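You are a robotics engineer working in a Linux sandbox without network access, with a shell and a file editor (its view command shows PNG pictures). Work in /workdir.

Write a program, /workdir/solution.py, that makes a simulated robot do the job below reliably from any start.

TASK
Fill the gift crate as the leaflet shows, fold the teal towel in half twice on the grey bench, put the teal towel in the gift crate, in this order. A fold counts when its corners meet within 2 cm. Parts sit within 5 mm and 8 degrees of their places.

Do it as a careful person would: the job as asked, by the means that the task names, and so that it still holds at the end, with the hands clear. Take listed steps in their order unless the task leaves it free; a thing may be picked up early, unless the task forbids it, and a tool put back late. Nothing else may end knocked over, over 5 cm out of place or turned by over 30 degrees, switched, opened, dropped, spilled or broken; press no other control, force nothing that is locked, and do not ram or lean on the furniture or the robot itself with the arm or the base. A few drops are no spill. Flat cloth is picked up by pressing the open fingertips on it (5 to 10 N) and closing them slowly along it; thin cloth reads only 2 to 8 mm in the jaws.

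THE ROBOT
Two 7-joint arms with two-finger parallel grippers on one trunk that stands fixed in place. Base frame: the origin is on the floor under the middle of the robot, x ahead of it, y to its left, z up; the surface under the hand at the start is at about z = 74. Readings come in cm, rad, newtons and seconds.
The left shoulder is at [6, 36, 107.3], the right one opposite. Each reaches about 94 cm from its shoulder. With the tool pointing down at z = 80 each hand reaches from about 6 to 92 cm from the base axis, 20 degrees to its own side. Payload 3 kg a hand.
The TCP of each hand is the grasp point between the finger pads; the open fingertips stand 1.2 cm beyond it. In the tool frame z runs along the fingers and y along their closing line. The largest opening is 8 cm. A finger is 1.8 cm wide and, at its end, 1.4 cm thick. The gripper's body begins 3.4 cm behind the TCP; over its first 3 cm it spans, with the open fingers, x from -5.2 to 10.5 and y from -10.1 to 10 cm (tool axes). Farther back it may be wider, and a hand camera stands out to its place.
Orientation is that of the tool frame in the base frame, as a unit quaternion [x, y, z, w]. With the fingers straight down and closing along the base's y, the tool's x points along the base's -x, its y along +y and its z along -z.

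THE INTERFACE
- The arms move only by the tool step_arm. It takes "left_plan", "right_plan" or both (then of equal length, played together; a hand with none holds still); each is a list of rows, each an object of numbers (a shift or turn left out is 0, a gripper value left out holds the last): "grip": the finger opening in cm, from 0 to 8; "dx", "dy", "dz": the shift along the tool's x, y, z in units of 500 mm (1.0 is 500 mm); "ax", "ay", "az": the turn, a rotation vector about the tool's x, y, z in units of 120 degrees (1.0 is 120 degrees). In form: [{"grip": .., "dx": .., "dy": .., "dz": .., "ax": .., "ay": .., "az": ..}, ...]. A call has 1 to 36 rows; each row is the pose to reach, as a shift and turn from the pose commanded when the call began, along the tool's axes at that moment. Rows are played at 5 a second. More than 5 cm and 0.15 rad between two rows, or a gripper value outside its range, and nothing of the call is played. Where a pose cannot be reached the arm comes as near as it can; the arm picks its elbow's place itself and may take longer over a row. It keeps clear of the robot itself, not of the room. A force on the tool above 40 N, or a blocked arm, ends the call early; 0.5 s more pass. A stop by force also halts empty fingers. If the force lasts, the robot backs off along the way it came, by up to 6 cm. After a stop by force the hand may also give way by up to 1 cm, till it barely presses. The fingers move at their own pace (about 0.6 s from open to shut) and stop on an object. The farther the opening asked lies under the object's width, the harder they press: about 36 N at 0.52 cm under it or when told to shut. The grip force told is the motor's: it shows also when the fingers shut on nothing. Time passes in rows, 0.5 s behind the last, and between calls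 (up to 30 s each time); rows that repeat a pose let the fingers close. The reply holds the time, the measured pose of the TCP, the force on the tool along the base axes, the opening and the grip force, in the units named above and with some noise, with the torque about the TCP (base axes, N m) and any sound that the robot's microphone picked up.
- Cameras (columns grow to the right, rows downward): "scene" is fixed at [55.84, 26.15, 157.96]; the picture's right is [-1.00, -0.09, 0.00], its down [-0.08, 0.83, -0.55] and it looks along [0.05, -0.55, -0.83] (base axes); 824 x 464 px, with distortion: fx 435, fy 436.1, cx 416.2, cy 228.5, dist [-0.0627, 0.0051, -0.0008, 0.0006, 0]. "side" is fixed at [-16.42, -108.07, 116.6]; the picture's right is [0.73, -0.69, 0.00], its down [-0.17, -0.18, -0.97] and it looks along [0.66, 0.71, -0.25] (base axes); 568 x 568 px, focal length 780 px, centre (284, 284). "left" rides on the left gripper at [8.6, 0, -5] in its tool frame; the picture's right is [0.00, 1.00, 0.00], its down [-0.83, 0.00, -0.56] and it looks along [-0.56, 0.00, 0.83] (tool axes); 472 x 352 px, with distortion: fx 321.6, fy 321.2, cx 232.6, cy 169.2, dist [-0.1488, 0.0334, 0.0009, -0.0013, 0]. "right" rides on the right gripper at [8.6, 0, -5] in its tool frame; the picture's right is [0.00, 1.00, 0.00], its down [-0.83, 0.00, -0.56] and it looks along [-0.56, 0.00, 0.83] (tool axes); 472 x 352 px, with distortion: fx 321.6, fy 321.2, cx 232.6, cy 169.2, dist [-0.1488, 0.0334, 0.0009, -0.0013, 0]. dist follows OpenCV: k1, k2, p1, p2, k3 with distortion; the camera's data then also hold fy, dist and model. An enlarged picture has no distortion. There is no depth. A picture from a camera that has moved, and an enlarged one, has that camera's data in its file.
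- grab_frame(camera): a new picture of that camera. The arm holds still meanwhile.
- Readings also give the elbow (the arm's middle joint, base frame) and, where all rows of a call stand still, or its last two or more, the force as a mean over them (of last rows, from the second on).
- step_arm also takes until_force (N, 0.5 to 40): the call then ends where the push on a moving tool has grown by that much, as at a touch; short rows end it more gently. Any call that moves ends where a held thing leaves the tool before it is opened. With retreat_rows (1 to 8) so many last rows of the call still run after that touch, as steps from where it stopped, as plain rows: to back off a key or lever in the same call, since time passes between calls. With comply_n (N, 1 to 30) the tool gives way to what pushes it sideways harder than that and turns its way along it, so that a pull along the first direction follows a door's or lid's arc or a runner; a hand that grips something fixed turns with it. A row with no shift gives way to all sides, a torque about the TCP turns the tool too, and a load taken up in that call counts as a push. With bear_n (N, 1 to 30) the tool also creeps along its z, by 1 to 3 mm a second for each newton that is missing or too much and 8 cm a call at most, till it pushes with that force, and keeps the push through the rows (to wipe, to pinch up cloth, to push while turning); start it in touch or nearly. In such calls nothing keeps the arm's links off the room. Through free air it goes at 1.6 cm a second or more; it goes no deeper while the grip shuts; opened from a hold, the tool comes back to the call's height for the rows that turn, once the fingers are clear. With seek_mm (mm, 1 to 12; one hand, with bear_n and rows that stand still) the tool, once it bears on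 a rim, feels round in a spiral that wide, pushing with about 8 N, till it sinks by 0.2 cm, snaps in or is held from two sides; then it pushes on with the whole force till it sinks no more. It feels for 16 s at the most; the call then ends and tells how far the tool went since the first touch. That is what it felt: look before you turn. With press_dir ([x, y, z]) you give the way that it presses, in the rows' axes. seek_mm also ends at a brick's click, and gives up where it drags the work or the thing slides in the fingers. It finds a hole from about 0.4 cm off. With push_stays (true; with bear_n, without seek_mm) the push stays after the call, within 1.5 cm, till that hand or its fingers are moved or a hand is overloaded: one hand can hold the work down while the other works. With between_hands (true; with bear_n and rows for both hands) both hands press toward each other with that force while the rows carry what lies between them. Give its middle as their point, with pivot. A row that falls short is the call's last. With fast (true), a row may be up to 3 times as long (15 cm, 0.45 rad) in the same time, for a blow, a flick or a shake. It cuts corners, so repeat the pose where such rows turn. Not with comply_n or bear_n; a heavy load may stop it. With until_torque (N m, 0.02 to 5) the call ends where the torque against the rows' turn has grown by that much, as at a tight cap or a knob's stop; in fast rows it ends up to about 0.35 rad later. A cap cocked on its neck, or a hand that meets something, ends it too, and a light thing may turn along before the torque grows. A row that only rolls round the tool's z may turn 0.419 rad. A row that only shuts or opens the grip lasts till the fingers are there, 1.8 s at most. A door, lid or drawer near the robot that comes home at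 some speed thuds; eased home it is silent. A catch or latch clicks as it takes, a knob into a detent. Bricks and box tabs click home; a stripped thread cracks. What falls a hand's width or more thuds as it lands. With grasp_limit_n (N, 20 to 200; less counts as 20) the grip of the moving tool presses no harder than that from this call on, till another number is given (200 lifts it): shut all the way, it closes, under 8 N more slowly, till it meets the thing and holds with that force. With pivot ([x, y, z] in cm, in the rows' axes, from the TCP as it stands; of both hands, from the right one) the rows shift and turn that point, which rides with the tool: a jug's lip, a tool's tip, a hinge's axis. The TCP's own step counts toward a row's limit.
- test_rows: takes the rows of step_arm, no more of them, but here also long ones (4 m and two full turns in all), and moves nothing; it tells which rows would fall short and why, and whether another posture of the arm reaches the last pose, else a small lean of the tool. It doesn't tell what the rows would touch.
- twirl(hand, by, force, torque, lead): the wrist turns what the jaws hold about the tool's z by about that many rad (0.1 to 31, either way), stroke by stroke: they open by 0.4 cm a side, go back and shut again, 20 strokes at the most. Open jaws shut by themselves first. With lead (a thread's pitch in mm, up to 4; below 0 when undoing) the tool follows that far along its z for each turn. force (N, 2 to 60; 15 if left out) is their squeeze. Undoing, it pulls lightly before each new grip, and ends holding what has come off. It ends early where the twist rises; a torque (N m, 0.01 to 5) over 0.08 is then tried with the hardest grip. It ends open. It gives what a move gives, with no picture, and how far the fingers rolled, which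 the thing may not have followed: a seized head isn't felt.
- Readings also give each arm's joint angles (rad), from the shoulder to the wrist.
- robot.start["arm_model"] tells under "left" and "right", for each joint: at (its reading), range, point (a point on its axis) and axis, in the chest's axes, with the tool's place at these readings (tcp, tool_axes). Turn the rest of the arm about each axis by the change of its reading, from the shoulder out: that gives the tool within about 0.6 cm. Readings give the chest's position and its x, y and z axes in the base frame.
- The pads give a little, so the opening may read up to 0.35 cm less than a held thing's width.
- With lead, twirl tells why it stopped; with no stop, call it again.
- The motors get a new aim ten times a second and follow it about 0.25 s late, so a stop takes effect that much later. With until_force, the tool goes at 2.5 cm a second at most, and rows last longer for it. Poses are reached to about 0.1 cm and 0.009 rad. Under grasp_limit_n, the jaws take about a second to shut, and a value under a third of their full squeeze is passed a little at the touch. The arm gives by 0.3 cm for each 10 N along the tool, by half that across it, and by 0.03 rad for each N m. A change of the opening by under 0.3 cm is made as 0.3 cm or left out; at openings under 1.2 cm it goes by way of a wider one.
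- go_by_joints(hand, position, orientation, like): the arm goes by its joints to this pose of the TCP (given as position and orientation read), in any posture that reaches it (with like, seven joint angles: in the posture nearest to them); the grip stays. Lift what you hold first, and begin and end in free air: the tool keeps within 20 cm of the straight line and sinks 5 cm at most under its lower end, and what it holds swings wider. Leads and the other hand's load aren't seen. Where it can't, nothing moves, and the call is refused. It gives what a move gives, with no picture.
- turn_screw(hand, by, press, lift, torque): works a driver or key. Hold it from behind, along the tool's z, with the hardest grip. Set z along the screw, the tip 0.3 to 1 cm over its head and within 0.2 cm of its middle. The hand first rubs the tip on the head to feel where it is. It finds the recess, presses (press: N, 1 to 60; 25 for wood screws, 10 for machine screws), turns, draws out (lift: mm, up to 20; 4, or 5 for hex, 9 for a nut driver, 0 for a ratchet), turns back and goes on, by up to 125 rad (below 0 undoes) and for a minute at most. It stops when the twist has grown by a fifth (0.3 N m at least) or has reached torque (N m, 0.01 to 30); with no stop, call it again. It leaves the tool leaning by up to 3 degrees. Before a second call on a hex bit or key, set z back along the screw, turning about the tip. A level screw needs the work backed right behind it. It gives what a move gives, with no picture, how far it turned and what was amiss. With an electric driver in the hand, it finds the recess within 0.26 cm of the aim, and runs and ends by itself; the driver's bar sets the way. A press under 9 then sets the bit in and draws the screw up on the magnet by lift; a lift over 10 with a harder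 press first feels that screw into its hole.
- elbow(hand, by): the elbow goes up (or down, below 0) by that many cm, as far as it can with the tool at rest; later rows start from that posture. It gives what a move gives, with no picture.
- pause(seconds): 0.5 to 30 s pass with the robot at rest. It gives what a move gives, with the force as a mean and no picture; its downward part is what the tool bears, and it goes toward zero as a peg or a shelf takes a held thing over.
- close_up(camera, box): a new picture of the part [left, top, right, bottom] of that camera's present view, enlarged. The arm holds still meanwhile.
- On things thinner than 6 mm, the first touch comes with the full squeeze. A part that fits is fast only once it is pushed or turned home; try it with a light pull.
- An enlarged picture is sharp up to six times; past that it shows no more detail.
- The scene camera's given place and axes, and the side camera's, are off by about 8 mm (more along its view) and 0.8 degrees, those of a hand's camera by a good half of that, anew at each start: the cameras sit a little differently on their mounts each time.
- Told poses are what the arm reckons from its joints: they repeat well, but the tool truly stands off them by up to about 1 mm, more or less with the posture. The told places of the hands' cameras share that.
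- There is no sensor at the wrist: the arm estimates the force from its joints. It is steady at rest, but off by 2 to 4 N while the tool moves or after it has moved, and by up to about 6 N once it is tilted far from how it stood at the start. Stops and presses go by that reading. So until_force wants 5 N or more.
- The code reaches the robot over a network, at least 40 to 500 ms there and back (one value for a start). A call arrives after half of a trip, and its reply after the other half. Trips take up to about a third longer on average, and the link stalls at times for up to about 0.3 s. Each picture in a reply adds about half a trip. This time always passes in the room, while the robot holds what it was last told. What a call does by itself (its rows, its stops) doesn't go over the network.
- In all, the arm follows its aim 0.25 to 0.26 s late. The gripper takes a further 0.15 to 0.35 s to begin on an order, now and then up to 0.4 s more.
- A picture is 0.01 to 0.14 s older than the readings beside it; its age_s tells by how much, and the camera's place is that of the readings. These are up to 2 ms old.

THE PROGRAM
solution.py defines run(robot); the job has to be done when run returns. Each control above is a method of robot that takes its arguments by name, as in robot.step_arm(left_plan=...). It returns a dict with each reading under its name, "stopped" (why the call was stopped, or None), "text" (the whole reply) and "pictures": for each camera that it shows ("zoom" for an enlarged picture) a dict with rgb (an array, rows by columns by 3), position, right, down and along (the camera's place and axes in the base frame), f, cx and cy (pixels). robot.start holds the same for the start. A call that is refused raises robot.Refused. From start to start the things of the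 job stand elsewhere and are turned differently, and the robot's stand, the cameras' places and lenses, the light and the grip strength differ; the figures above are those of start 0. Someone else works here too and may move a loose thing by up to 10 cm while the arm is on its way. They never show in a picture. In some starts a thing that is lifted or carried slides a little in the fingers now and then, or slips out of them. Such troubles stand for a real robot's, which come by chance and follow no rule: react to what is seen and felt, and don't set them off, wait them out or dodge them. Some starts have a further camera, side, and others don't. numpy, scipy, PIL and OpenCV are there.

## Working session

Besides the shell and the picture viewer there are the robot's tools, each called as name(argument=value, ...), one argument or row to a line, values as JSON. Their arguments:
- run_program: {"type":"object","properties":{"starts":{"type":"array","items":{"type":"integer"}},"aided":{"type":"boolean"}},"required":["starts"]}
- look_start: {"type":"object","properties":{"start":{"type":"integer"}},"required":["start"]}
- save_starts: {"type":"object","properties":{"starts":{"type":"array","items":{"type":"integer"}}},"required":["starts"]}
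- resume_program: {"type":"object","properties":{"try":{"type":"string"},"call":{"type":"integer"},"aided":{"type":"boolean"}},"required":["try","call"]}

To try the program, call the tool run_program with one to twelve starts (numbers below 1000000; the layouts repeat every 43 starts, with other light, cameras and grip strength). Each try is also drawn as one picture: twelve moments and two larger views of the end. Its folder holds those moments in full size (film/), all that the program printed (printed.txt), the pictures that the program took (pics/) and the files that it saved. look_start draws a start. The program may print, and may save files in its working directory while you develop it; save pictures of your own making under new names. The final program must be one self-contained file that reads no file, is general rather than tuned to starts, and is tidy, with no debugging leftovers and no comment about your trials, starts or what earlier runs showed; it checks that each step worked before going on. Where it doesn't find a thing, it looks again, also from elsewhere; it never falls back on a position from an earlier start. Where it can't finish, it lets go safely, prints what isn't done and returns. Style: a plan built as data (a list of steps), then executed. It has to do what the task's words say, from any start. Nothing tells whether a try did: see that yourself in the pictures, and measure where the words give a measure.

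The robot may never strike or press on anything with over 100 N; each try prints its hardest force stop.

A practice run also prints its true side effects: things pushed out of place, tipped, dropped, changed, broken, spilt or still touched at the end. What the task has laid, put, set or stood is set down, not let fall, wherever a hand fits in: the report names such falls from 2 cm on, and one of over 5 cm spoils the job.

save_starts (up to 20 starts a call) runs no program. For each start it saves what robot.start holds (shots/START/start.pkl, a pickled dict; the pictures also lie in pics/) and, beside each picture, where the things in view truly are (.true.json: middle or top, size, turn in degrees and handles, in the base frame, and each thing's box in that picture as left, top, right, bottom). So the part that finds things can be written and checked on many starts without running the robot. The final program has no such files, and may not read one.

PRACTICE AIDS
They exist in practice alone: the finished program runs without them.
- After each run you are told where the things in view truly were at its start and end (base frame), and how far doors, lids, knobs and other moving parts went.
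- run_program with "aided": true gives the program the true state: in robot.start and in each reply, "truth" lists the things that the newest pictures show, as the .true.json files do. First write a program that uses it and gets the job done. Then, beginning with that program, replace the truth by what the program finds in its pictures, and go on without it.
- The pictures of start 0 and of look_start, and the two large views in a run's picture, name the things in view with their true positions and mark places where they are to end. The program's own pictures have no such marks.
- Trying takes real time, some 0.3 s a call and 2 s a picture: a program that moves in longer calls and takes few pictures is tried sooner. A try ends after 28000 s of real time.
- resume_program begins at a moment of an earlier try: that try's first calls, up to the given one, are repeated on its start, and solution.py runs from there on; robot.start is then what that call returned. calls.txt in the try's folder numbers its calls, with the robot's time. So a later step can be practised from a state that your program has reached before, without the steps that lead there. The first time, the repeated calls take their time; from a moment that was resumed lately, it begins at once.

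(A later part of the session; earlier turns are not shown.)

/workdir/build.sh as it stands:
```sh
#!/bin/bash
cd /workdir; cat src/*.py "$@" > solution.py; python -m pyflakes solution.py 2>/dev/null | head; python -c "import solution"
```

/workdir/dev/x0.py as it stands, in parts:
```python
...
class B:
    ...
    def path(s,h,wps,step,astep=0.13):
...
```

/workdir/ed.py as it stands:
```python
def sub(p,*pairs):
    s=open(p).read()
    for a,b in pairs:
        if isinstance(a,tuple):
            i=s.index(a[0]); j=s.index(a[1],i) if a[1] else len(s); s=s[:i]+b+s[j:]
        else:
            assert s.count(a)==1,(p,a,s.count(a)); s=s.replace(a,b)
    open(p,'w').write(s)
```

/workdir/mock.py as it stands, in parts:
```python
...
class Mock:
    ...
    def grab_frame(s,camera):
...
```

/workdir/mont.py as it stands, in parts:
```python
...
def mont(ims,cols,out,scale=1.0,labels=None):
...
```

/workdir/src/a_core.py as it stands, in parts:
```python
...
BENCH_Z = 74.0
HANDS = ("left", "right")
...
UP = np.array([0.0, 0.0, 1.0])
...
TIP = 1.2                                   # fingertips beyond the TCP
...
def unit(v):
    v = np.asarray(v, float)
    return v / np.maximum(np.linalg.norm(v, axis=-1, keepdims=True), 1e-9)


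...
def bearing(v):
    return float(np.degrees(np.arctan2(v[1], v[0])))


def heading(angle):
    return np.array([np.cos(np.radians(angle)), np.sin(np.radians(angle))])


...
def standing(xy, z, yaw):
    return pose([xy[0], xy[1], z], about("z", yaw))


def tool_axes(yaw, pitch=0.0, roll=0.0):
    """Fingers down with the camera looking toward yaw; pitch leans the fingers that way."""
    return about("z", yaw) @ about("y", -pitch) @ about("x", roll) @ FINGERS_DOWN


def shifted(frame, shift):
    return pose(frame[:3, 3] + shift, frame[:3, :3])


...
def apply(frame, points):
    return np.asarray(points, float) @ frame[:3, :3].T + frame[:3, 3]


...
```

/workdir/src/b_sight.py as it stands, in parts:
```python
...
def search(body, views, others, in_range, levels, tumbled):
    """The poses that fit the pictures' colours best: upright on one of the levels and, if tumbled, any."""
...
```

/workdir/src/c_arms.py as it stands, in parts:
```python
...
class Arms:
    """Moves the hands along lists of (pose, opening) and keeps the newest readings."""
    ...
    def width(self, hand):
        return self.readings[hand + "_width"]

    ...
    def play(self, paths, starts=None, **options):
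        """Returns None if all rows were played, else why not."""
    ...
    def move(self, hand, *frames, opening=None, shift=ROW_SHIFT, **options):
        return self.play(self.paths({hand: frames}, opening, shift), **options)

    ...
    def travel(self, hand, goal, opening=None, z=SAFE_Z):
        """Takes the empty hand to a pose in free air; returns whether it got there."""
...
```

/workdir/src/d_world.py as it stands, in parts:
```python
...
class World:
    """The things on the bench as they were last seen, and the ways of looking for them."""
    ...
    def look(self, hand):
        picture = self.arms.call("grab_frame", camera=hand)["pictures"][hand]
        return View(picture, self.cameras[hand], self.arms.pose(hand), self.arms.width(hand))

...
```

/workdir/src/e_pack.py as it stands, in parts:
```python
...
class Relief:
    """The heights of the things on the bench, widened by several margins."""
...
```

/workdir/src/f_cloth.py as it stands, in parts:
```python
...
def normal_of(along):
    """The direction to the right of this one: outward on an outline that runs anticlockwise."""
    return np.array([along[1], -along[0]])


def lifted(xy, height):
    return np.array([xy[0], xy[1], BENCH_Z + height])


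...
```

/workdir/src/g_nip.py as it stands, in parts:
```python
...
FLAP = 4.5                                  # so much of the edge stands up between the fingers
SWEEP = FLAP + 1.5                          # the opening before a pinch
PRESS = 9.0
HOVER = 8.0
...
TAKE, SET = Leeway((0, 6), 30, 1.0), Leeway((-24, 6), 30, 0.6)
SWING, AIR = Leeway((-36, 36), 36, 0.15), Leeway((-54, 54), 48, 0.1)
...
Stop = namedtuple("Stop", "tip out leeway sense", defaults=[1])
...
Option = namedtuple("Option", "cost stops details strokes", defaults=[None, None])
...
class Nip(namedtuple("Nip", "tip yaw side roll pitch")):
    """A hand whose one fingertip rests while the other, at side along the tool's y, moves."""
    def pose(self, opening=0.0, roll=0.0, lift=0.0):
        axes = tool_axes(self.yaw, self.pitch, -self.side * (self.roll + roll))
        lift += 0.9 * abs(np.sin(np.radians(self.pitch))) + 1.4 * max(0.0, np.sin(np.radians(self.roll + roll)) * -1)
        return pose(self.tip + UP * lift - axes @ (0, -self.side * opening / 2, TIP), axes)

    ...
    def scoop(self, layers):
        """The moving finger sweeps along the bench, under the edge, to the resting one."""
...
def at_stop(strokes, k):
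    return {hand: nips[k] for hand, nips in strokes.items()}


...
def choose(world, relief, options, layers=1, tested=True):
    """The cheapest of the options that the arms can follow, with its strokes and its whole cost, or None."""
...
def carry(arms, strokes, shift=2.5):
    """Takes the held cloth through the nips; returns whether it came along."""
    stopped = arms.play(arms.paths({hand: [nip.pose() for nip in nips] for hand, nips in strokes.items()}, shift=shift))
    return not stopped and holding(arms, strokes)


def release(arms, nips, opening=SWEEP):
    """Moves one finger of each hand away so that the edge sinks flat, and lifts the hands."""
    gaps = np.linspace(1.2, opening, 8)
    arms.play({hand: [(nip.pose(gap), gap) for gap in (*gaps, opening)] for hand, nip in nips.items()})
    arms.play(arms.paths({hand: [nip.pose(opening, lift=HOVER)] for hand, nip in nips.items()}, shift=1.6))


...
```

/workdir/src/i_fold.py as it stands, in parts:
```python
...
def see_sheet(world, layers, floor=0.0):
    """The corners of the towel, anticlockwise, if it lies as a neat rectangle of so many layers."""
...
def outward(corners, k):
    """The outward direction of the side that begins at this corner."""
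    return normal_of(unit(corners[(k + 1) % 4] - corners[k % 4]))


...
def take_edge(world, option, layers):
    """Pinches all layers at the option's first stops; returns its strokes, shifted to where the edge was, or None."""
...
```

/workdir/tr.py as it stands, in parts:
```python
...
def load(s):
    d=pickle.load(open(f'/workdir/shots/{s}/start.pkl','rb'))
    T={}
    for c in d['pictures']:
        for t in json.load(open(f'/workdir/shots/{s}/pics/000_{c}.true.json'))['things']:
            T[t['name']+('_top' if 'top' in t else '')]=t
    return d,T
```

```bash
cd /workdir && sed -n 84,95p runs/034_start42/calls.txt && cat > dev/x2.py <<'EOF'

np.set_printoptions(suppress=True,precision=2,linewidth=170)
def nips_here(arms,sides):
    out={}
    for h,side in sides.items():
        P=arms.pose(h); yaw=bearing(-P[:3,0])
        out[h]=Nip(apply(P,(0,-side*SWEEP/2,TIP))-UP*HOVER,yaw,side,0,0)
    return out
def show(arms,tag,hands=HANDS):
    r=arms.readings
    print(tag,*['%s p%s F%s M%s w%.2f g%.0f'%(h[0],np.array(r[h+'_position']),np.array(r[h+'_wrist_force']),np.array(r[h+'_moment']),r[h+'_width'],r[h+'_finger_force']) for h in hands],(r['stopped'] or '')[:30])
def run(robot):
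    arms=Arms(robot); nips=nips_here(arms,{'left':-1,'right':1}); layers=1; clearance=.3
    print(nips)
    paths = {hand: nip.scoop(layers) for hand, nip in nips.items()}
    starts = {hand: path[0][0] for hand, path in paths.items()}
    for lift, options in ((clearance + 2, {}), (clearance, dict(shift=0.7))):
        above = {hand: [shifted(start, UP * lift)] for hand, start in starts.items()}
        arms.play(arms.paths(above, SWEEP, **options), until_force=12); show(arms,'down')
    arms.play({hand: [path[0]] * round(4 + 3 * clearance) for hand, path in paths.items()}, starts, bear_n=PRESS); show(arms,'bear')
    print(arms.readings['text'][:600])
    arms.play({hand: path + path[-1:] * 3 for hand, path in paths.items()}, starts, bear_n=PRESS); show(arms,'scoop')
    print(arms.readings['text'][:1200])
    for h in HANDS: robot.grab_frame(camera=h)
    robot.close_up(camera='scene',box=[400,100,824,400])
EOF
./build.sh dev/x2.py
```

```text
84 148.3 s step_arm
85 148.4 s grab_frame
86 150.3 s go_by_joints
87 151.2 s step_arm
88 151.2 s grab_frame
89 152.1 s test_rows
90 156.7 s step_arm
91 156.8 s grab_frame
92 156.9 s grab_frame
93 160.0 s step_arm
94 161.3 s step_arm
95 162.9 s step_arm
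```

resume_program(
  try="034_start42",
  call=89,
  aided=true,
)

```text
start 42: the program ran to its end; ended at 162 s after 7 calls; force stops 0; side effects: none; picture: runs/035_start42/film.png
truly, at the start (base frame, cm): gift crate middle [48.4, -18.6, 76.5], turned -94.0 degrees; small shampoo bottle middle [52.9, -42.7, 78.8], turned -90.0 degrees; small body wash bottle middle [58.6, -39.5, 78.8], turned -90.0 degrees; small lotion bottle middle [52.9, -36.3, 78.8], turned -90.0 degrees; hand cream jar middle [36.2, -36.8, 76.6], turned -90.0 degrees; guest soap carton middle [47.2, -39.5, 77.5], turned -90.0 degrees; lip balm middle [36.2, -43.5, 77.7], turned -90.0 degrees; scent roller middle [42.0, -35.3, 78.4], turned -90.0 degrees; nail brush carton middle [46.4, -48.5, 76.6], turned -90.0 degrees; gift card middle [63.9, -39.5, 78.9], turned -90.0 degrees; teal towel middle [44.4, 12.4, 76.3], its own corners [[37.7, 9.5, 76.5], [42.9, 16.8, 74.3], [37.3, 14.5, 74.3], [54.5, 3.1, 74.3]], 24% lying open; grey bench top [68.5, -33.5, 74.0], turned -90.0 degrees; gift crate top [41.9, -18.1, 74.6], turned -94.0 degrees; toiletries holder middle [49.0, -39.5, 75.7], turned -90.0 degrees; gift set leaflet middle [80.0, -24.0, 87.3], turned -87.0 degrees
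truly, at the end (base frame, cm): gift crate middle [48.4, -18.6, 76.5], turned -94.0 degrees; small shampoo bottle middle [52.9, -42.7, 78.8], turned -90.0 degrees; small body wash bottle middle [58.6, -39.5, 78.8], turned -90.0 degrees; small lotion bottle middle [52.9, -36.3, 78.8], turned -90.0 degrees; hand cream jar middle [36.2, -36.8, 76.6], turned -90.0 degrees; guest soap carton middle [47.2, -39.5, 77.5], turned -90.0 degrees; lip balm middle [36.2, -43.5, 77.7], turned -90.0 degrees; scent roller middle [42.0, -35.3, 78.4], turned -90.0 degrees; nail brush carton middle [46.4, -48.5, 76.6], turned -90.0 degrees; gift card middle [63.9, -39.5, 78.9], turned -90.0 degrees; teal towel middle [51.5, 18.8, 74.3], its own corners [[36.9, 33.7, 75.0], [66.5, 33.5, 74.4], [65.7, 3.8, 74.3], [36.5, 4.5, 75.2]], 100% lying open; grey bench top [68.5, -33.5, 74.0], turned -90.0 degrees; gift crate top [41.9, -18.1, 74.6], turned -94.0 degrees; toiletries holder middle [49.0, -39.5, 75.7], turned -90.0 degrees; gift set leaflet middle [80.0, -24.0, 87.3], turned -87.0 degrees
{'left': Nip(tip=array([ 55.51,  20.71, 104.21]), yaw=-20.660715839206784, side=-1, roll=0, pitch=0), 'right': Nip(tip=array([ 46.06, -48.97, 101.75]), yaw=0.2294126810732174, side=1, roll=0, pitch=0)}
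down l p[ 54.4   17.8  107.61] F[ 0.4  0.8 -0.6] M[-0.03  0.04  0.09] w6.00 g0 r p[ 46.06 -45.95 105.13] F[ 0.9 -0.8  0.9] M[ 0.05  0.09 -0.13] w5.96 g0 
down l p[ 54.44  17.91 105.54] F[-0.1  0.5 -1.2] M[-0.04  0.02  0.16] w6.00 g0 r p[ 46.05 -45.97 103.08] F[ 0.6 -0.7  1.1] M[-0.04  0.11 -0.07] w5.96 g0 
bear l p[ 54.46  17.94 103.42] F[-0.2  0.3 -1.7] M[ 0.01 -0.01  0.17] w6.00 g0 r p[ 46.04 -45.97 101.72] F[0.8 0.3 0.9] M[-0.03  0.18  0.01] w5.96 g0 
time: 158.0
left_position: [54.46, 17.94, 103.42]
left_orientation: [0.18, 0.983, 0.024, 0.003]
left_wrist_force: [-0.2, 0.3, -1.7]
left_mean force: [0.05, 0.44, -1.31]
left_moment: [0.01, -0.01, 0.17]
left_width: 6.0
left_finger_force: 0.1
left_joint angles: [0.36, -0.049, 0.01, 2.227, -0.059, 0.965, 0.044]
left_elbow: [12.19, 33.59, 139.31]
right_position: [46.04, -45.97, 101.72]
right_orientation: [-0.001, 1.0, -0.024, 0.001]
right_wrist_force: [0.8, 0.3, 0.9]
right_mean force: [1.47, -0.19, 0.88]
right_moment: [-0.03, 0.18, 0.01]
right_width: 5.96
right_finger_force: 0.0
right_joint angles
scoop l p[55.63 21.09 97.51] F[ 1.2  0.6 -1.2] M[0.   0.08 0.18] w0.00 g20 r p[ 46.01 -49.2   97.4 ] F[0.  0.  0.6] M[ 0.1   0.13 -0.08] w0.00 g18 
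time: 161.8
left_position: [55.63, 21.09, 97.51]
left_orientation: [0.179, 0.981, 0.068, 0.011]
left_wrist_force: [1.2, 0.6, -1.2]
left_mean force: [0.65, 0.46, -1.04]
left_moment: [0.0, 0.08, 0.18]
left_width: 0.0
left_finger_force: 19.8
left_joint angles: [0.333, 0.038, -0.007, 2.29, -0.188, 0.819, 0.094]
left_elbow: [14.98, 32.99, 138.58]
right_position: [46.01, -49.2, 97.4]
right_orientation: [-0.001, 0.998, -0.069, -0.001]
right_wrist_force: [0.0, 0.0, 0.6]
right_mean force: [0.31, 0.0, 0.8]
right_moment: [0.1, 0.13, -0.08]
right_width: 0.0
right_finger_force: 18.3
right_joint angles: [-0.066, -0.253, -0.222, 2.627, -0.281, 0.744, -0.08]
right_elbow: [5.81, -37.81, 139.91]
left joints allow a turn about the tool's z of: [3.665, -1.92]
right joints allow a turn about the tool's z of: [2.269, -4.014]
chest position: [-0.01, 0.01, 107.29]
chest axes: [[1.0, 0.0, 0.0001], [0.0, 1.0, 0.0], [-0.0001, 0.0, 1.0]]
```

resume_program(
  try="034_start42",
  call=92,
  aided=true,
)

```text
start 42: the program ran to its end; ended at 165 s after 7 calls; force stops 1, the hardest at 40 N; side effects: face towel is still touched; picture: runs/036_start42/film.png
truly, at the start (base frame, cm): gift crate middle [48.4, -18.6, 76.5], turned -94.0 degrees; small shampoo bottle middle [52.9, -42.7, 78.8], turned -90.0 degrees; small body wash bottle middle [58.6, -39.5, 78.8], turned -90.0 degrees; small lotion bottle middle [52.9, -36.3, 78.8], turned -90.0 degrees; hand cream jar middle [36.2, -36.8, 76.6], turned -90.0 degrees; guest soap carton middle [47.2, -39.5, 77.5], turned -90.0 degrees; lip balm middle [36.2, -43.5, 77.7], turned -90.0 degrees; scent roller middle [42.0, -35.3, 78.4], turned -90.0 degrees; nail brush carton middle [46.4, -48.5, 76.6], turned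 -90.0 degrees; gift card middle [63.9, -39.5, 78.9], turned -90.0 degrees; teal towel middle [44.4, 12.4, 76.3], its own corners [[37.7, 9.5, 76.5], [42.9, 16.8, 74.3], [37.3, 14.5, 74.3], [54.5, 3.1, 74.3]], 24% lying open; grey bench top [68.5, -33.5, 74.0], turned -90.0 degrees; gift crate top [41.9, -18.1, 74.6], turned -94.0 degrees; toiletries holder middle [49.0, -39.5, 75.7], turned -90.0 degrees; gift set leaflet middle [80.0, -24.0, 87.3], turned -87.0 degrees
truly, at the end (base frame, cm): gift crate middle [48.4, -18.6, 76.5], turned -94.0 degrees; small shampoo bottle middle [52.9, -42.7, 78.8], turned -90.0 degrees; small body wash bottle middle [58.6, -39.5, 78.8], turned -90.0 degrees; small lotion bottle middle [52.9, -36.3, 78.8], turned -90.0 degrees; hand cream jar middle [36.2, -36.8, 76.6], turned -90.0 degrees; guest soap carton middle [47.2, -39.5, 77.5], turned -90.0 degrees; lip balm middle [36.2, -43.5, 77.7], turned -90.0 degrees; scent roller middle [42.0, -35.3, 78.4], turned -90.0 degrees; nail brush carton middle [46.4, -48.5, 76.6], turned -90.0 degrees; gift card middle [63.9, -39.5, 78.9], turned -90.0 degrees; teal towel middle [51.1, 18.8, 74.3], its own corners [[36.9, 33.9, 74.9], [65.9, 33.5, 74.4], [65.2, 3.9, 74.3], [36.3, 4.5, 75.3]], 98% lying open; gift crate top [41.9, -18.1, 74.6], turned -94.0 degrees
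{'left': Nip(tip=array([41.02, 31.51, 74.41]), yaw=-90.32421927312012, side=-1, roll=0, pitch=0), 'right': Nip(tip=array([41.05,  6.5 , 74.29]), yaw=89.10914294912965, side=1, roll=0, pitch=0)}
down l p[37.94 31.52 77.75] F[0.3 0.6 0. ] M[-0.01 -0.01  0.1 ] w6.00 g0 r p[38.12  6.57 77.65] F[ 1.2 -0.7  0.9] M[-0.07  0.22 -0.05] w5.96 g0 
down l p[37.99 31.44 75.81] F[ 0.4  0.8 -0.9] M[-0.01  0.01  0.14] w6.00 g0 r p[37.97  6.51 75.66] F[ 0.6 -0.1  0.9] M[ 0.01  0.27 -0.02] w5.96 g0 
bear l p[38.06 31.47 75.41] F[-1.8  0.2  8.3] M[ 0.13 -0.06  0.11] w5.98 g0 r p[37.99  6.53 75.45] F[-0.6 -3.1  8.3] M[0.   0.49 0.04] w5.96 g0 
time: 163.1
left_position: [38.06, 31.47, 75.41]
left_orientation: [0.709, 0.704, 0.016, 0.018]
left_wrist_force: [-1.8, 0.2, 8.3]
left_mean force: [-1.1, 0.35, 6.06]
left_moment: [0.13, -0.06, 0.11]
left_width: 5.98
left_finger_force: 0.1
left_joint angles: [0.115, 0.325, 0.091, 2.902, 0.255, -0.134, -1.628]
left_elbow: [23.71, 33.2, 134.6]
right_position: [37.99, 6.53, 75.45]
right_orientation: [-0.704, 0.71, -0.018, 0.017]
right_wrist_force: [-0.6, -3.1, 8.3]
right_mean force: [-0.28, -2.58, 7.22]
right_moment: [0.0, 0.49, 0.04]
right_width: 5.96
right_finger_force: 0.3
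right_joint angles: 
scoop l p[38.4  31.49 75.49] F[-0.4 -0.3  2.1] M[ 0.17 -0.16 -0.14] w4.46 g0 r p[38.29  6.52 75.5 ] F[0.1 0.1 2.5] M[-0.17  0.15  0.  ] w4.44 g0 stopped in row 4 (left hand): 
time: 164.4
left_position: [38.4, 31.49, 75.49]
left_orientation: [0.709, 0.704, 0.018, 0.019]
left_wrist_force: [-0.4, -0.3, 2.1]
left_moment: [0.17, -0.16, -0.14]
left_width: 4.46
left_finger_force: 0.0
left_joint angles: [0.124, 0.325, 0.082, 2.897, 0.255, -0.138, -1.63]
left_elbow: [23.68, 33.08, 134.58]
right_position: [38.29, 6.52, 75.5]
right_orientation: [-0.704, 0.71, -0.02, 0.019]
right_wrist_force: [0.1, 0.1, 2.5]
right_moment: [-0.17, 0.15, 0.0]
right_width: 4.44
right_finger_force: 0.1
right_joint angles: [0.841, 0.564, 0.059, 2.246, -0.251, 0.307, -0.431]
right_elbow: [21.5, -17.9, 129.6]
left joints allow a turn about the tool's z of: [3.316, -4.712]
right joints allow a turn about the tool's z of: [3.316, -3.84]
chest position: [0.01, 0.01, 107.29]
chest axes: [[1.0, 0.0, -0.0001], [0.0, 1.0, 0.0], [0.0001, 0.0, 1.0]]
stops so far: 1, the hardest at 40 N
stopped in row 4 (left hand): the force on the tool passed its limit at 40 N (the readings are from after the stop); the commanded pose is now the measured one
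```

```bash
cd /workdir && cat mp.py mont.py | head -40; python - <<'EOF'
import pickle
L=pickle.load(open('runs/034_start4/log.pkl','rb'))
for i,l in enumerate(L):
    if i>12: print(i,l['cam'],l['tag'],round(l['t']),l['w'],end=' | ')
EOF
ls runs/034_start4/pics | wc -l
```

```text
import sys,glob,cv2,os
from mont import mont
# mp.py [run prefix or -] cols height indices...
run=sorted(glob.glob('/workdir/runs/*'))[-1] if sys.argv[1]=='-' else glob.glob('/workdir/runs/'+sys.argv[1]+'*')[0]
cols,H=int(sys.argv[2]),int(sys.argv[3])
fs=sorted(glob.glob(run+'/pics/*.png'),key=lambda f:(int(os.path.basename(f).split('_')[0]),f))
fs=[f for f in fs if not os.path.basename(f).startswith('000_')]
sel=[]
for a in sys.argv[4:] or [':']:
    sel+= eval('fs[%s]'%a) if ':' in a else [fs[int(a)]]
ims=[]
for f in sel:
    i=cv2.imread(f); s=min(H/i.shape[0],H*1.35/i.shape[1]); ims.append(cv2.resize(i,None,fx=s,fy=s,interpolation=cv2.INTER_AREA))
mont(ims,cols,'/workdir/v/a.png',1,[os.path.basename(f)[:-4] for f in sel]); print(run,len(fs))
import sys,cv2,numpy as np
def mont(ims,cols,out,scale=1.0,labels=None):
    ims=[cv2.resize(i,None,fx=scale,fy=scale,interpolation=cv2.INTER_AREA if scale<1 else cv2.INTER_CUBIC) for i in ims]
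    h=max(i.shape[0] for i in ims);w=max(i.shape[1] for i in ims)
    rows=(len(ims)+cols-1)//cols
    M=np.zeros((rows*h,cols*w,3),np.uint8)
    for k,i in enumerate(ims):
        if i.ndim==2:i=cv2.cvtColor(i,cv2.COLOR_GRAY2BGR)
        i=i.copy()
        if labels: cv2.putText(i,str(labels[k]),(4,16),0,0.5,(0,255,255),1)
        M[k//cols*h:k//cols*h+i.shape[0],k%cols*w:k%cols*w+i.shape[1]]=i
    cv2.imwrite(out,M)
if __name__=='__main__':
    out,cols,scale=sys.argv[1],int(sys.argv[2]),float(sys.argv[3])
    fs=sys.argv[4:]
    mont([cv2.imread(f) for f in fs],cols,out,scale,[f[-30:] for f in fs])
13 left  45 7.99 | 14 left see_towel 48 7.99 | 15 left  50 7.99 | 16 left  53 7.99 | 17 left see_towel 57 7.99 | 18 left see_towel 104 7.99 | 19 left see_towel 153 7.99 | 20 left see_sheet/see_towel 154 7.99 | 21 left sight_edge 160 5.99 | 22 right sight_edge 160 5.94 | 23 left sight_edge 173 0.59 | 24 right sight_edge 173 0.62 | 25 left see_sheet/see_towel 188 7.99 | 26 left sight_edge 192 5.99 | 27 left sight_edge 205 0.68 | 28 right relocate_crate 217 7.99 | 29 right relocate_crate 219 7.99 | 30 left see_sheet/see_towel 225 7.97 | 31 left sight_edge 228 5.97 | 32 right see_sheet/see_towel 260 7.99 | 74
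```

```bash
cd /workdir && python - <<'EOF'
import pickle,cv2
from mont import mont
L=pickle.load(open('runs/034_start4/log.pkl','rb'))
idx=[18,20,23,24,25,27,30,31,32]
mont([L[i]['pic']['rgb'][...,::-1].copy() for i in idx],3,'v/a.png',1,idx)
EOF
```

```text
(no output)
```

View /workdir/v/a.png

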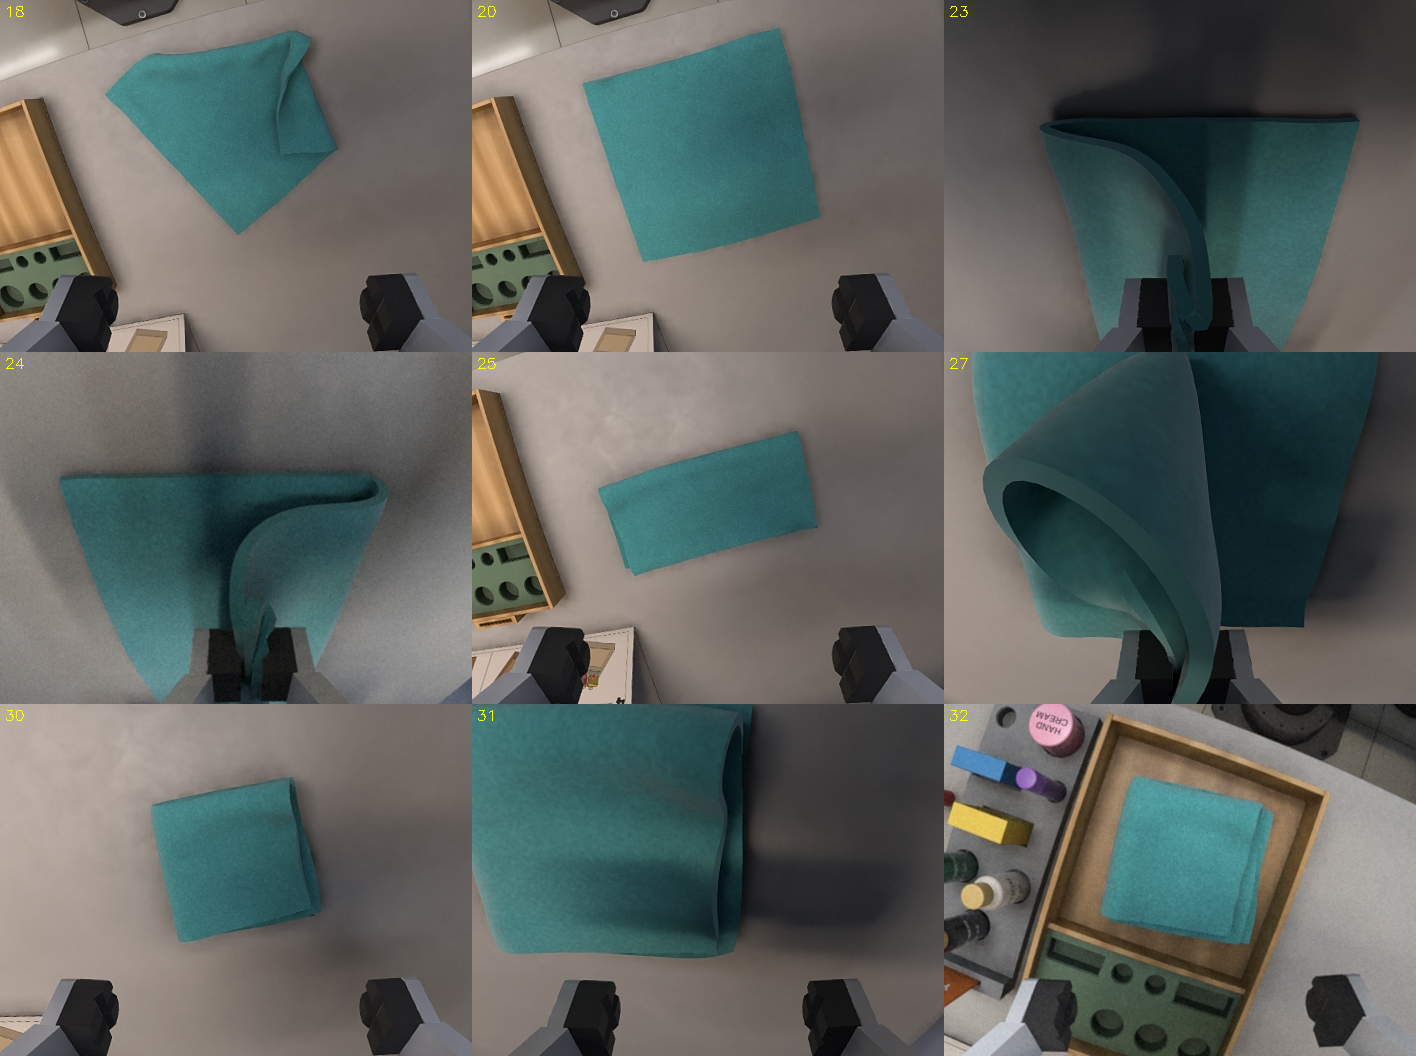

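```bash
cd /workdir && for s in 0 1 4 5 10 29; do echo == $s; grep -A30 'RESULT fold1' runs/034_start$s/trace.txt | grep -e RESULT -e pinch -e chose -e sight | cut -c1-150; done
```

```text
== 0
99|206 RESULT fold1 [-2.3   0.01] [-1.7  -1.19] z [74.3 75.9] [74.3 75.8]
99|206 chose 0.6 far -89 [('l', 1, 0, 0, -88)] drag 0
101|210 sight [-0.08]
105|221 pinch [('left', 0.78, 75.75, 0, 0, 9)]
107|225 sight [-0.43]
119|250 RESULT fold2 max 2.37 [-0.15 -2.  ] [ 0.35 -2.01] [-0.8  -0.08] z [74.3 74.9 75.5 75.9] 
119|250 chose 0.6 None [('r', -1, 0, 0, 265)] 
122|259 sight [0.17]
126|271 pinch [('right', 1.38, 76.12, 0, 6, -30)]
== 1
96|210 RESULT fold1 [-1.8  -1.19] [-0.1 -1.1] z [74.3 76.2] [74.3 74.9]
96|210 chose 0.5 far -91 [('l', 1, 0, 0, -91)] drag 0
98|215 sight [-0.13]
102|226 pinch [('left', 0.8, 75.82, 0, 0, 9)]
104|230 sight [-0.28]
116|254 RESULT fold2 max 2.24 [ 1.13 -1.27] [ 0.91 -0.38] [ 0.01 -0.4 ] z [74.3 74.9 76.  76.5] 
116|254 chose 0.4 None [('r', -1, 0, 0, 268)] 
119|263 sight [0.27]
123|280 pinch [('right', 0.77, 76.15, 0, 0, -30)]
== 4
103|188 RESULT fold1 [1.14 1.37] [0.01 0.5 ] z [74.4 75.4] [74.3 75.8]
103|188 chose 0.3 far 94 [('l', -1, 0, 0, 94)] drag 0
105|192 sight [0.02]
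109|201 pinch [('left', 0.84, 75.68, 0, 0, 22)]
111|205 sight [-0.48]
123|225 RESULT fold2 max 2.42 [0.58 0.24] [ 1.22 -0.21] [ 0.09 -1.2 ] z [74.3 75.  75.2 76.4] 
123|225 chose 0.3 None [('l', 1, 0, 0, 90)] 
125|228 sight [0.17]
129|238 pinch [('left', 1.38, 76.06, 0, 0, 11)]
137|260 RESULT crate max 2.97 [1.19 0.83] [-0.04  0.9 ] [-1.33  0.06] z [74.9 75.4 76.  76.8] [-6.43  0.81]
== 5
148|291 RESULT fold1 [0.3 1. ] [-0.8  1.2] z [74.4 76.1] [74.3 75.1]
148|291 chose 1.0 far 91 [('l', -1, 0, 0, 90)] drag 0
150|295 sight [0.42]
154|305 pinch [('left', 0.86, 75.65, 0, 0, 23)]
156|309 sight [-0.58]
168|328 RESULT fold2 max 2.99 [ 1.31 -0.68] [ 1.21 -0.99] [ 0.42 -1.6 ] z [74.3 75.  75.8 76.8] 
168|328 chose 1.0 None [('l', 1, 0, 6, 89)] 
170|331 sight [0.17]
174|341 pinch [('left', 1.32, 76.17, 0, 0, 5)]
182|365 RESULT crate max 2.82 [ 1.32 -0.52] [ 0.94 -1.31] [-0.26 -1.48] z [74.9 75.5 76.6 77.3] [-5.83  0.47]
== 10
103|188 RESULT fold1 [-0.5 -1. ] [ 0.9 -1.3] z [74.3 74.8] [74.3 76.1]
103|188 chose 0.3 far -91 [('l', 1, 0, 0, -91)] drag 0
105|191 sight [0.22]
109|201 pinch [('left', 0.93, 75.73, 0, 0, 6)]
111|205 sight [-0.63]
124|227 RESULT fold2 max 3.14 [ 1.01 -0.48] [ 1.11 -0.38] [ 0.33 -1.39] z [74.3 74.8 75.4 77.1] 
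124|227 chose 0.2 None [('l', -1, 0, 0, 261)] 
126|230 sight [0.12]
130|240 pinch [('left', 1.08, 76.38, 0, 0, 25)]
== 29
166|341 RESULT fold1 [1.05 0.77] [-0.34  0.68] z [74.3 74.7] [74.3 74.6]
166|341 chose 0.2 far 87 [('l', -1, 0, 0, 87)] drag 0
168|344 sight [-0.28]
172|354 pinch [('left', 0.73, 76.0, 0, 0, 2)]
174|358 sight [-0.18]
188|382 RESULT fold2 max 2.61 [ 0.69 -0.33] [ 0.89 -0.14] [-0.24 -0.99] z [74.3 74.7 75.8 76.7] 
188|382 chose 0.2 None [('l', 1, 0, 0, 89)] 
190|385 sight [0.47]
194|395 pinch [('left', 0.87, 76.34, 0, 0, -22)]
```

```bash
cd /workdir && sed -n 1,75p src/b_sight.py; grep -n "class Relief" -A48 src/e_pack.py; grep site runs/034_start{1,4,10}/trace.txt; grep -n -e grab_frame -e test_rows runs/034_start10/calls.txt | tail -12 | tr '\n' ' '
```

```text
# ---------------------------------------------------------------- pictures

# Ranges of hue and saturation in the plane (log R/G, log B/G), and of log brightness over the bench's.
PALETTE = {
    "red": ((-18, 8), (0.36, 2.5), (-3, 1)),
    "pink": ((14, 46), (0.17, 0.8), (-3, 1)),
    "purple": ((54, 80), (0.28, 2.0), (-3, 1)),
    "blue": ((130, 162), (0.3, 1.6), (-3, 1)),
    "teal": ((168, 187), (0.33, 1.8), (-3, 1)),
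    "green": ((186, 218), (0.17, 2.5), (-3, -0.3)),
    "insert": ((208, 229), (0.19, 0.38), (-3, 0.2)),
    "yellow": ((271, 283), (0.5, 1.3), (-3, 1)),
    "cap": ((283, 293), (0.24, 0.5), (-3, 1)),
    "wood": ((299, 309), (0.24, 0.75), (-3, 1)),
    "orange": ((308, 328), (0.48, 1.3), (-3, 1)),
    "white": ((0, 360), (0, 0.07), (-0.5, 1)),
    "black": ((0, 360), (0, 0.12), (-4, -0.95)),
    "holder": ((0, 360), (0, 0.12), (-0.8, -0.2)),
    "bench": ((0, 360), (0, 0.07), (-0.5, 0.1)),
    "hand": ((0, 360), (0, 0.15), (-4, 1)),
}
MOUNT_ERROR = np.array([0.5, 0.5, 0.5, 0.009, 0.009, 0.009])
THIN = 3                                    # region maps take every third pixel


def tint_of(rgb):
    """Log R/G, log B/G, log brightness, and whether the pixel is burnt out."""
    red, green, blue = np.moveaxis(np.log(rgb + 4), -1, 0)
    return np.stack([red - green, blue - green, np.log(rgb.mean(-1) + 4), rgb.max(-1) > 249], -1)


def likeness(tint, colour, by_brightness=True):
    """How well the tints fit the colour, from 0 to 1."""
    hues, (dull, vivid), levels = PALETTE[colour]
    u, v, level, burnt = np.moveaxis(tint, -1, 0)
    saturation = np.hypot(u, v)
    hue = np.abs(wrap(np.degrees(np.arctan2(v, u)) - np.mean(hues))) - np.ptp(hues) / 2 - 5 * burnt
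    miss = (np.radians(np.maximum(hue, 0)) * saturation / 0.02) ** 2
    miss += ((saturation - np.clip(saturation, dull * (1 - 0.6 * burnt), vivid)) / 0.03) ** 2
    miss += ((level - np.clip(level, *levels)) / 0.25 * by_brightness) ** 2
    return np.maximum(1 / (1 + miss ** 2), 0.38 * burnt * (saturation < 0.1))


def likeness_each(tint, colours, by_brightness=True):
    out = np.zeros(tint.shape[:-1])
    for colour in np.unique(colours):
        out[colours == colour] = likeness(tint[colours == colour], colour, by_brightness)
    return out


def typical_tint(colour):
    hues, saturations, _ = PALETTE[colour]
    return np.r_[heading(np.mean(hues)) * 1.3 * saturations[0], 0, 0]


class Camera:
    """What is learnt of a hand's camera: how it sits on its mount, and the tint of the grey bench."""

    def __init__(self):
        self.mount, self.grey, self.calibrated = np.zeros(6), None, False


class View:
    """One picture of a hand's camera."""

    def __init__(self, picture, camera, tool, opening):
        self.picture, self.camera, self.tool = picture, camera, tool
        self.fingers = make_hand(opening, tool, slack=0.25)
        self.rgb = cv2.GaussianBlur(picture["rgb"].astype(np.float32), (0, 0), 0.7)
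        self.size = np.array(self.rgb.shape[1::-1])
        self.focal = np.array([picture["f"], picture.get("fy", picture["f"])])
        self.centre = np.array([picture["cx"], picture["cy"]])
        self.dist = np.array(picture.get("dist", np.zeros(5)), float)
        self.grid = np.stack(np.meshgrid(*(np.arange(1, n, THIN) for n in self.size)), -1)
        tint = tint_of(cv2.blur(self.rgb, (2, 2))[1::THIN, 1::THIN])
11:class Relief:
12-    """The heights of the things on the bench, widened by several margins."""
13-
14-    CELL, SPAN, MARGINS = 0.15, 51.0, (1, 3, 6, 40)
15-
16-    def __init__(self, world, but, aside=-12):
17-        bodies, centre = [*world.bodies(but), world.leaflet()], apply(world.bench(), (0, aside, 0))
18-        self.corner = centre[:2] - self.SPAN
19-        steps = np.arange(0, 2 * self.SPAN, self.CELL)
20-        grid = np.stack(np.meshgrid(steps, steps, [BENCH_Z], indexing="ij"), -1).reshape(-1, 3) + (*self.corner, 0)
21-        eye = np.append(centre[:2], 1e5)
22-        rays = unit(grid - eye)
23-        heights = (eye[2] + cast(bodies, eye, rays)[0] * rays[:, 2]).reshape(len(steps), -1).astype(np.float32)
24-        kernels = [cv2.getStructuringElement(cv2.MORPH_ELLIPSE, (2 * m + 1, 2 * m + 1)) for m in self.MARGINS]
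25-        self.maps = np.array([cv2.dilate(heights, kernel) for kernel in kernels])
26-
27-    def gaps(self, points, margin):
28-        """How high the points are above the map with this number."""
29-        cells = np.clip((points[..., :2] - self.corner) / self.CELL + 0.5, 0, self.maps.shape[1] - 1).astype(np.int32)
30-        return points[..., 2] - self.maps[margin][cells[..., 0], cells[..., 1]]
31-
32-    def crowding(self, tools, opening):
33-        """The cost of how near the hand comes to things at the tool poses."""
34-        skin = hand_skin(opening)
35-        points, finger = apply_each(tools, skin), skin[:, 2] > -3.39
36-        near = self.gaps(points, 1)
37-        blocked = np.minimum(self.gaps(points[:, finger], 0).min(1), near[:, ~finger].min(1)) < -0.02
38-        return np.where(blocked, np.inf, 1.0 * (near.min(1) < 0.25) + 0.4 * (self.gaps(points, 2).min(1) < 0.55))
39-
40-
41-def faces_of(part):
42-    """The pairs of faces that the pads can press: frame (closing along y), width, half sizes, cost."""
43-    (thick, wide, _), tall = part.half, part.height / 2
44-    if len(part.solids) > 1:
45-        return [(pose(UP * 3.3), 3.2, 0.25, 3.1, 0.0), (pose(UP * 8.0), 2.2, 0.25, 0.8, 0.3)]
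46-    middle = pose(UP * tall)
47-    if part.round:
48-        faces, end = [(middle, 2 * wide, 0.25, tall, 0.0)], (0.8 * wide, 0.8 * wide)
49-    else:
50-        faces, end = [(middle, 2 * wide, thick, tall, 0.25 * (thick > 0.5)),
51-                      (middle @ pose(axes=about("z", 90)), 2 * thick, wide, tall, 1.0 * (thick < 0.5))], (thick, wide)
52-    if part.height < 7:
53-        faces += [(middle @ pose(axes=about("x", way)), part.height, *end, 0.0) for way in (-90, 90)]
54-    return faces
55-
56-
57-@lru_cache(None)
58-def grips_of(name):
59-    """All ways to have the part between the pads; deep holds with much contact are cheap."""
runs/034_start1/trace.txt:38|65 site [20. 37.] -0 front [ 44.27 -23.15] -1.5 [True, True]
runs/034_start4/trace.txt:38|53 site [20. 37.] 0 front [ 43.85 -15.66] -0.3 [True, True]
runs/034_start10/trace.txt:38|50 site [23. 37.] -0 front [ 28.21 -16.95] -0.5 [True, True]
91:91 158.9 s grab_frame 97:97 172.3 s grab_frame 98:98 172.5 s grab_frame 106:106 187.6 s grab_frame 107:107 188.8 s test_rows 109:109 191.4 s grab_frame 115:115 204.9 s grab_frame 123:123 218.9 s grab_frame 125:125 222.2 s grab_frame 128:128 227.1 s grab_frame 129:129 228.0 s test_rows 131:131 230.5 s grab_frame 
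```

```bash
cd /workdir && cp -r src bak/src4 && cat > mklab.py <<'EOF'
import sys,pickle,re,numpy as np
run=sys.argv[1]; L=pickle.load(open(f'runs/{run}/log.pkl','rb')); t=open(f'runs/{run}/trace.txt').read()
m=re.search(r'site \[(.*?)\] (\S+) front \[(.*?)\] (\S+)',t); f=lambda s:[float(x) for x in s.split()]
mounts={l['cam']:l['mount'].tolist() for l in L}; packer=re.search(r'stock (\w+)',t).group(1)
open('dev/state.py','w').write(f'''
def restore(robot):
    w=World(Arms(robot)); w.packer={packer!r}
    for h,m in {mounts}.items(): w.cameras[h].mount=np.array(m); w.cameras[h].calibrated=True
    P={ {k:v.round(4).tolist() for k,v in L[-1]['poses'].items()} }
    for b in (w.crate,w.holder,*w.parts.values()): b.pose=np.array(P[b.name]) if b.name in P else None
    w.front=standing({f(m.group(3))},BENCH_Z,{m.group(4)}); w.site=w.front@standing({f(m.group(1))},0,{m.group(2)}); w.towel_spot=w.site[:2,3]
    return w
''')
EOF
cat > dev/lab.py <<'EOF'

LAB={}
def C4(w,h=None):
    w.look(h or LAB.get('hand','left')); return np.array(TRUTH['teal towel']['own_corners'])
def P4(w,tag,h=None):
    C=C4(w,h); o=LAB.setdefault('order',np.argsort(C[:,2])); S=C[o]; u=LAB['u']; A=np.c_[u,-normal_of(u)*LAB.get('v',1)]
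    D=S[:,None]-S
    print(tag,*np.round((S[1:,:2]-S[0,:2])@A,1),'z',np.round(S[:,2]-74,1),'h%.1f'%np.linalg.norm(D[...,:2],axis=2).max()); return C
def pat(w,h,spot,yaw,z=4,force=8,wipe=(0,0)):
    a=w.arms; T=lambda z,d=(0,0):pose(lifted(spot+np.array(d),z+TIP),tool_axes(yaw))
    a.travel(h,T(z+3),0,z=83); a.move(h,T(z),opening=0)
    a.play({h:[(T(z),0)]*10+[(T(z,np.array(wipe)*k/4),0) for k in range(1,5) if np.any(wipe)]},bear_n=force); z0=a.pose(h)[2,3]-TIP-74
    a.move(h,shifted(a.pose(h),UP*6)); return z0
def side_option(w,corners,out,path,layers=4,along=0.,hands=HANDS,tipz=1.5):
    k=max(range(4),key=lambda k:outward(corners,k)@out); out=outward(corners,k)
    pin=(corners[k]+corners[(k+1)%4])/2-FLAP*out+along*normal_of(out)
    stops=[Stop(lifted(pin,tipz),bearing(out),TAKE)]+[Stop(lifted(pin+d*out,z),bearing(out),SET if z<3 else SWING) for d,z in path]
    return choose(w,Relief(w,None,12),[Option(0.,{h:stops}) for h in hands],layers)
EOF
cat > dev/l1.py <<'EOF'

def run(robot):
    w=restore(robot); a=w.arms; w.open_side=LAB['u']=heading(-91)
    C=P4(w,'start'); corners=see_sheet(w,4)
    top=C[C[:,2].argmax(),:2]; inward=unit(corners.mean(0)-top)
    print('pat z',pat(w,'left',top+1.5*inward,0)); P4(w,'pat')
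    print('pat z',pat(w,'left',top+4*inward,0,wipe=-3*inward)); P4(w,'wipe')
    for d in (4,-4,4):
        corners=see_sheet(w,4)
        o=side_option(w,corners,-w.open_side,[(0,4),(d/2,9),(d,5),(d+3,2)],hands=['left'])
        s=take_edge(w,o,4); print('w',a.width('left'))
        if s:
            P4(w,' held'); carry(a,{h:n[1:3] for h,n in s.items()}); P4(w,' up'); carry(a,{h:n[3:] for h,n in s.items()}); P4(w,' down')
            release(a,at_stop(s,-1),FLAP)
        P4(w,'after')
    see_sheet(w,4)
EOF
python mklab.py 034_start10 && python - <<'EOF'
from ed import sub
sub('src/g_nip.py',('''    gaps = np.linspace(1.2, opening, 8)
    arms.play({hand: [(nip.pose(gap), gap) for gap in (*gaps, opening)] for hand, nip in nips.items()})
''','''    paths = {hand: [(nip.pose(gap), gap) for gap in (*np.linspace(1.2, opening, 8), opening)] for hand, nip in nips.items()}
    lead = arms.paths({hand: [path[0][0]] for hand, path in paths.items()}, 1.2)
    arms.play({hand: lead[hand][:-1] + path for hand, path in paths.items()})
'''))
EOF
./build.sh dev/state.py dev/lab.py dev/l1.py dev/hook.py dev/towel.py
```

```text
(no output)
```

resume_program(
  try="034_start10",
  call=128,
  aided=true,
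)

```text
start 10: the program ran to its end; ended at 312 s after 57 calls; force stops 0; side effects: none; picture: runs/037_start10/film.png
truly, at the start (base frame, cm): gift crate middle [49.7, -18.5, 76.5], turned -99.0 degrees; small shampoo bottle middle [52.9, -42.7, 78.8], turned -90.0 degrees; small body wash bottle middle [58.6, -39.5, 78.8], turned -90.0 degrees; small lotion bottle middle [52.9, -36.3, 78.8], turned -90.0 degrees; hand cream jar middle [36.2, -36.8, 76.6], turned -90.0 degrees; guest soap carton middle [47.2, -39.5, 77.5], turned -90.0 degrees; lip balm middle [31.6, -48.4, 77.3], turned -62.0 degrees; scent roller middle [42.0, -35.3, 78.4], turned -90.0 degrees; nail brush carton middle [40.3, -48.2, 76.6], turned -8.0 degrees; gift card middle [63.9, -39.5, 78.9], turned -90.0 degrees; teal towel middle [49.9, 8.8, 76.1], its own corners [[44.7, 3.6, 75.8], [47.1, 11.7, 74.2], [42.4, 9.8, 74.3], [62.4, 1.9, 74.4]], 24% lying open; grey bench top [68.5, -33.5, 74.0], turned -90.0 degrees; gift crate top [43.2, -17.5, 74.6], turned -99.0 degrees; toiletries holder middle [49.1, -39.5, 75.7], turned -90.0 degrees
truly, at the end (base frame, cm): gift crate middle [49.7, -18.5, 76.5], turned -99.0 degrees; small shampoo bottle middle [52.9, -42.7, 78.8], turned -90.0 degrees; small body wash bottle middle [58.6, -39.5, 78.8], turned -90.0 degrees; small lotion bottle middle [52.9, -36.3, 78.8], turned -90.0 degrees; hand cream jar middle [36.2, -36.8, 76.6], turned -90.0 degrees; guest soap carton middle [47.2, -39.5, 77.5], turned -90.0 degrees; lip balm middle [31.6, -48.4, 77.3], turned -62.0 degrees; scent roller middle [42.0, -35.3, 78.4], turned -90.0 degrees; nail brush carton middle [40.3, -48.2, 76.6], turned -8.0 degrees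; gift card middle [63.9, -39.5, 78.9], turned -90.0 degrees; teal towel middle [60.1, 9.1, 75.2], its own corners [[66.6, 1.2, 75.3], [65.7, 2.5, 77.1], [67.0, 2.2, 74.3], [66.5, 1.3, 74.7]], 26% lying open; grey bench top [68.5, -33.5, 74.0], turned -90.0 degrees; gift crate top [43.2, -17.5, 74.6], turned -99.0 degrees; toiletries holder middle [49.1, -39.5, 75.7], turned -90.0 degrees; gift set leaflet middle [84.9, -22.5, 87.3], turned -75.0 degrees
start [ 1.  -0.5] [ 1.1 -0.4] [ 0.3 -1.4] z [0.3 0.8 1.4 3.1] h1.4
pat z 2.3299999999999983
pat [ 1.  -0.5] [ 1.1 -0.3] [ 0.3 -1.4] z [0.3 0.7 1.3 3. ] h1.4
pat z 1.4399999999999977
wipe [ 1.  -0.4] [ 1.  -0.3] [ 0.2 -1.3] z [0.3 0.7 1.3 3.1] h1.3
w 6.03
after [ 0.9 -0.4] [ 1.  -0.3] [ 0.  -1.3] z [0.3 0.7 1.3 3.1] h1.4
w 6.03
after [ 1.  -0.5] [ 1.1 -0.4] [-0.2 -1.4] z [0.3 0.7 1.3 3.1] h1.6
w 5.97
after [ 0.9 -0.5] [ 1.  -0.4] [-0.3 -1.3] z [0.3 0.7 1.3 3.1] h1.6
```

```bash
cd /workdir && cut -c1-250 runs/037_start10/trace.txt | head -30; cat > lv.py <<'EOF'
import pickle,cv2,sys,glob
from mont import mont
# lv.py RUN cols scale idx...
L=pickle.load(open(glob.glob('/workdir/runs/'+sys.argv[1]+'*')[0]+'/log.pkl','rb'))
idx=[i for a in sys.argv[4:] for i in (eval('list(range(len(L)))[%s]'%a) if ':' in a else [int(a)])]
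mont([L[i]['pic']['rgb'][...,::-1].copy() for i in idx],int(sys.argv[2]),'/workdir/v/a.png',float(sys.argv[3]),idx)
EOF
python lv.py 037 3 0.9 0:6
```

```text
5|230 see L4 area 214 [14.72 15.44] gap 1.0 open 0.27 top 78.1 LOG 2
5|230 RESULT fold2 max 3.14 [ 1.01 -0.48] [ 1.11 -0.38] [ 0.32 -1.39] z [74.3 74.8 75.4 77.1] 
18|247 see L4 area 215 [14.74 15.55] gap 1.1 open 0.27 top 77.9 LOG 5
18|247 RESULT fold2 max 3.09 [ 1.01 -0.38] [ 1.01 -0.28] [ 0.22 -1.3 ] z [74.3 74.7 75.3 77.1] 
18|247 chose 0.0 None [('l', 1, 0, 0, 90)] 
20|250 sight [0.32]
24|260 pinch [('left', 1.08, 76.29, 0, 0, 23)]
30|268 see L4 area 209 [14.65 15.53] gap 1.1 open 0.25 top 77.9 LOG 8
30|268 RESULT fold2 max 3.09 [ 0.91 -0.38] [ 1.01 -0.28] [ 0.02 -1.3 ] z [74.3 74.7 75.3 77.1] 
30|268 chose 0.1 None [('l', 1, 0, 0, 90)] 
32|271 sight [-0.03]
36|281 pinch [('left', 1.2, 76.25, 0, 0, 24)]
42|290 see L4 area 207 [14.65 15.4 ] gap 1.2 open 0.26 top 78.0 LOG 11
42|290 RESULT fold2 max 3.14 [ 1.01 -0.48] [ 1.11 -0.38] [-0.18 -1.4 ] z [74.3 74.7 75.3 77.1] 
42|290 chose 0.0 None [('l', 1, 0, 0, 88)] 
44|294 sight [-0.03]
48|304 pinch [('left', 1.11, 76.14, 0, 0, 22)]
54|311 see L4 area 207 [14.6  15.28] gap 1.1 open 0.26 top 78.0 LOG 14
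54|311 RESULT fold2 max 3.10 [ 0.91 -0.48] [ 1.01 -0.38] [-0.28 -1.31] z [74.3 74.7 75.3 77.1] 
54|311 end
```

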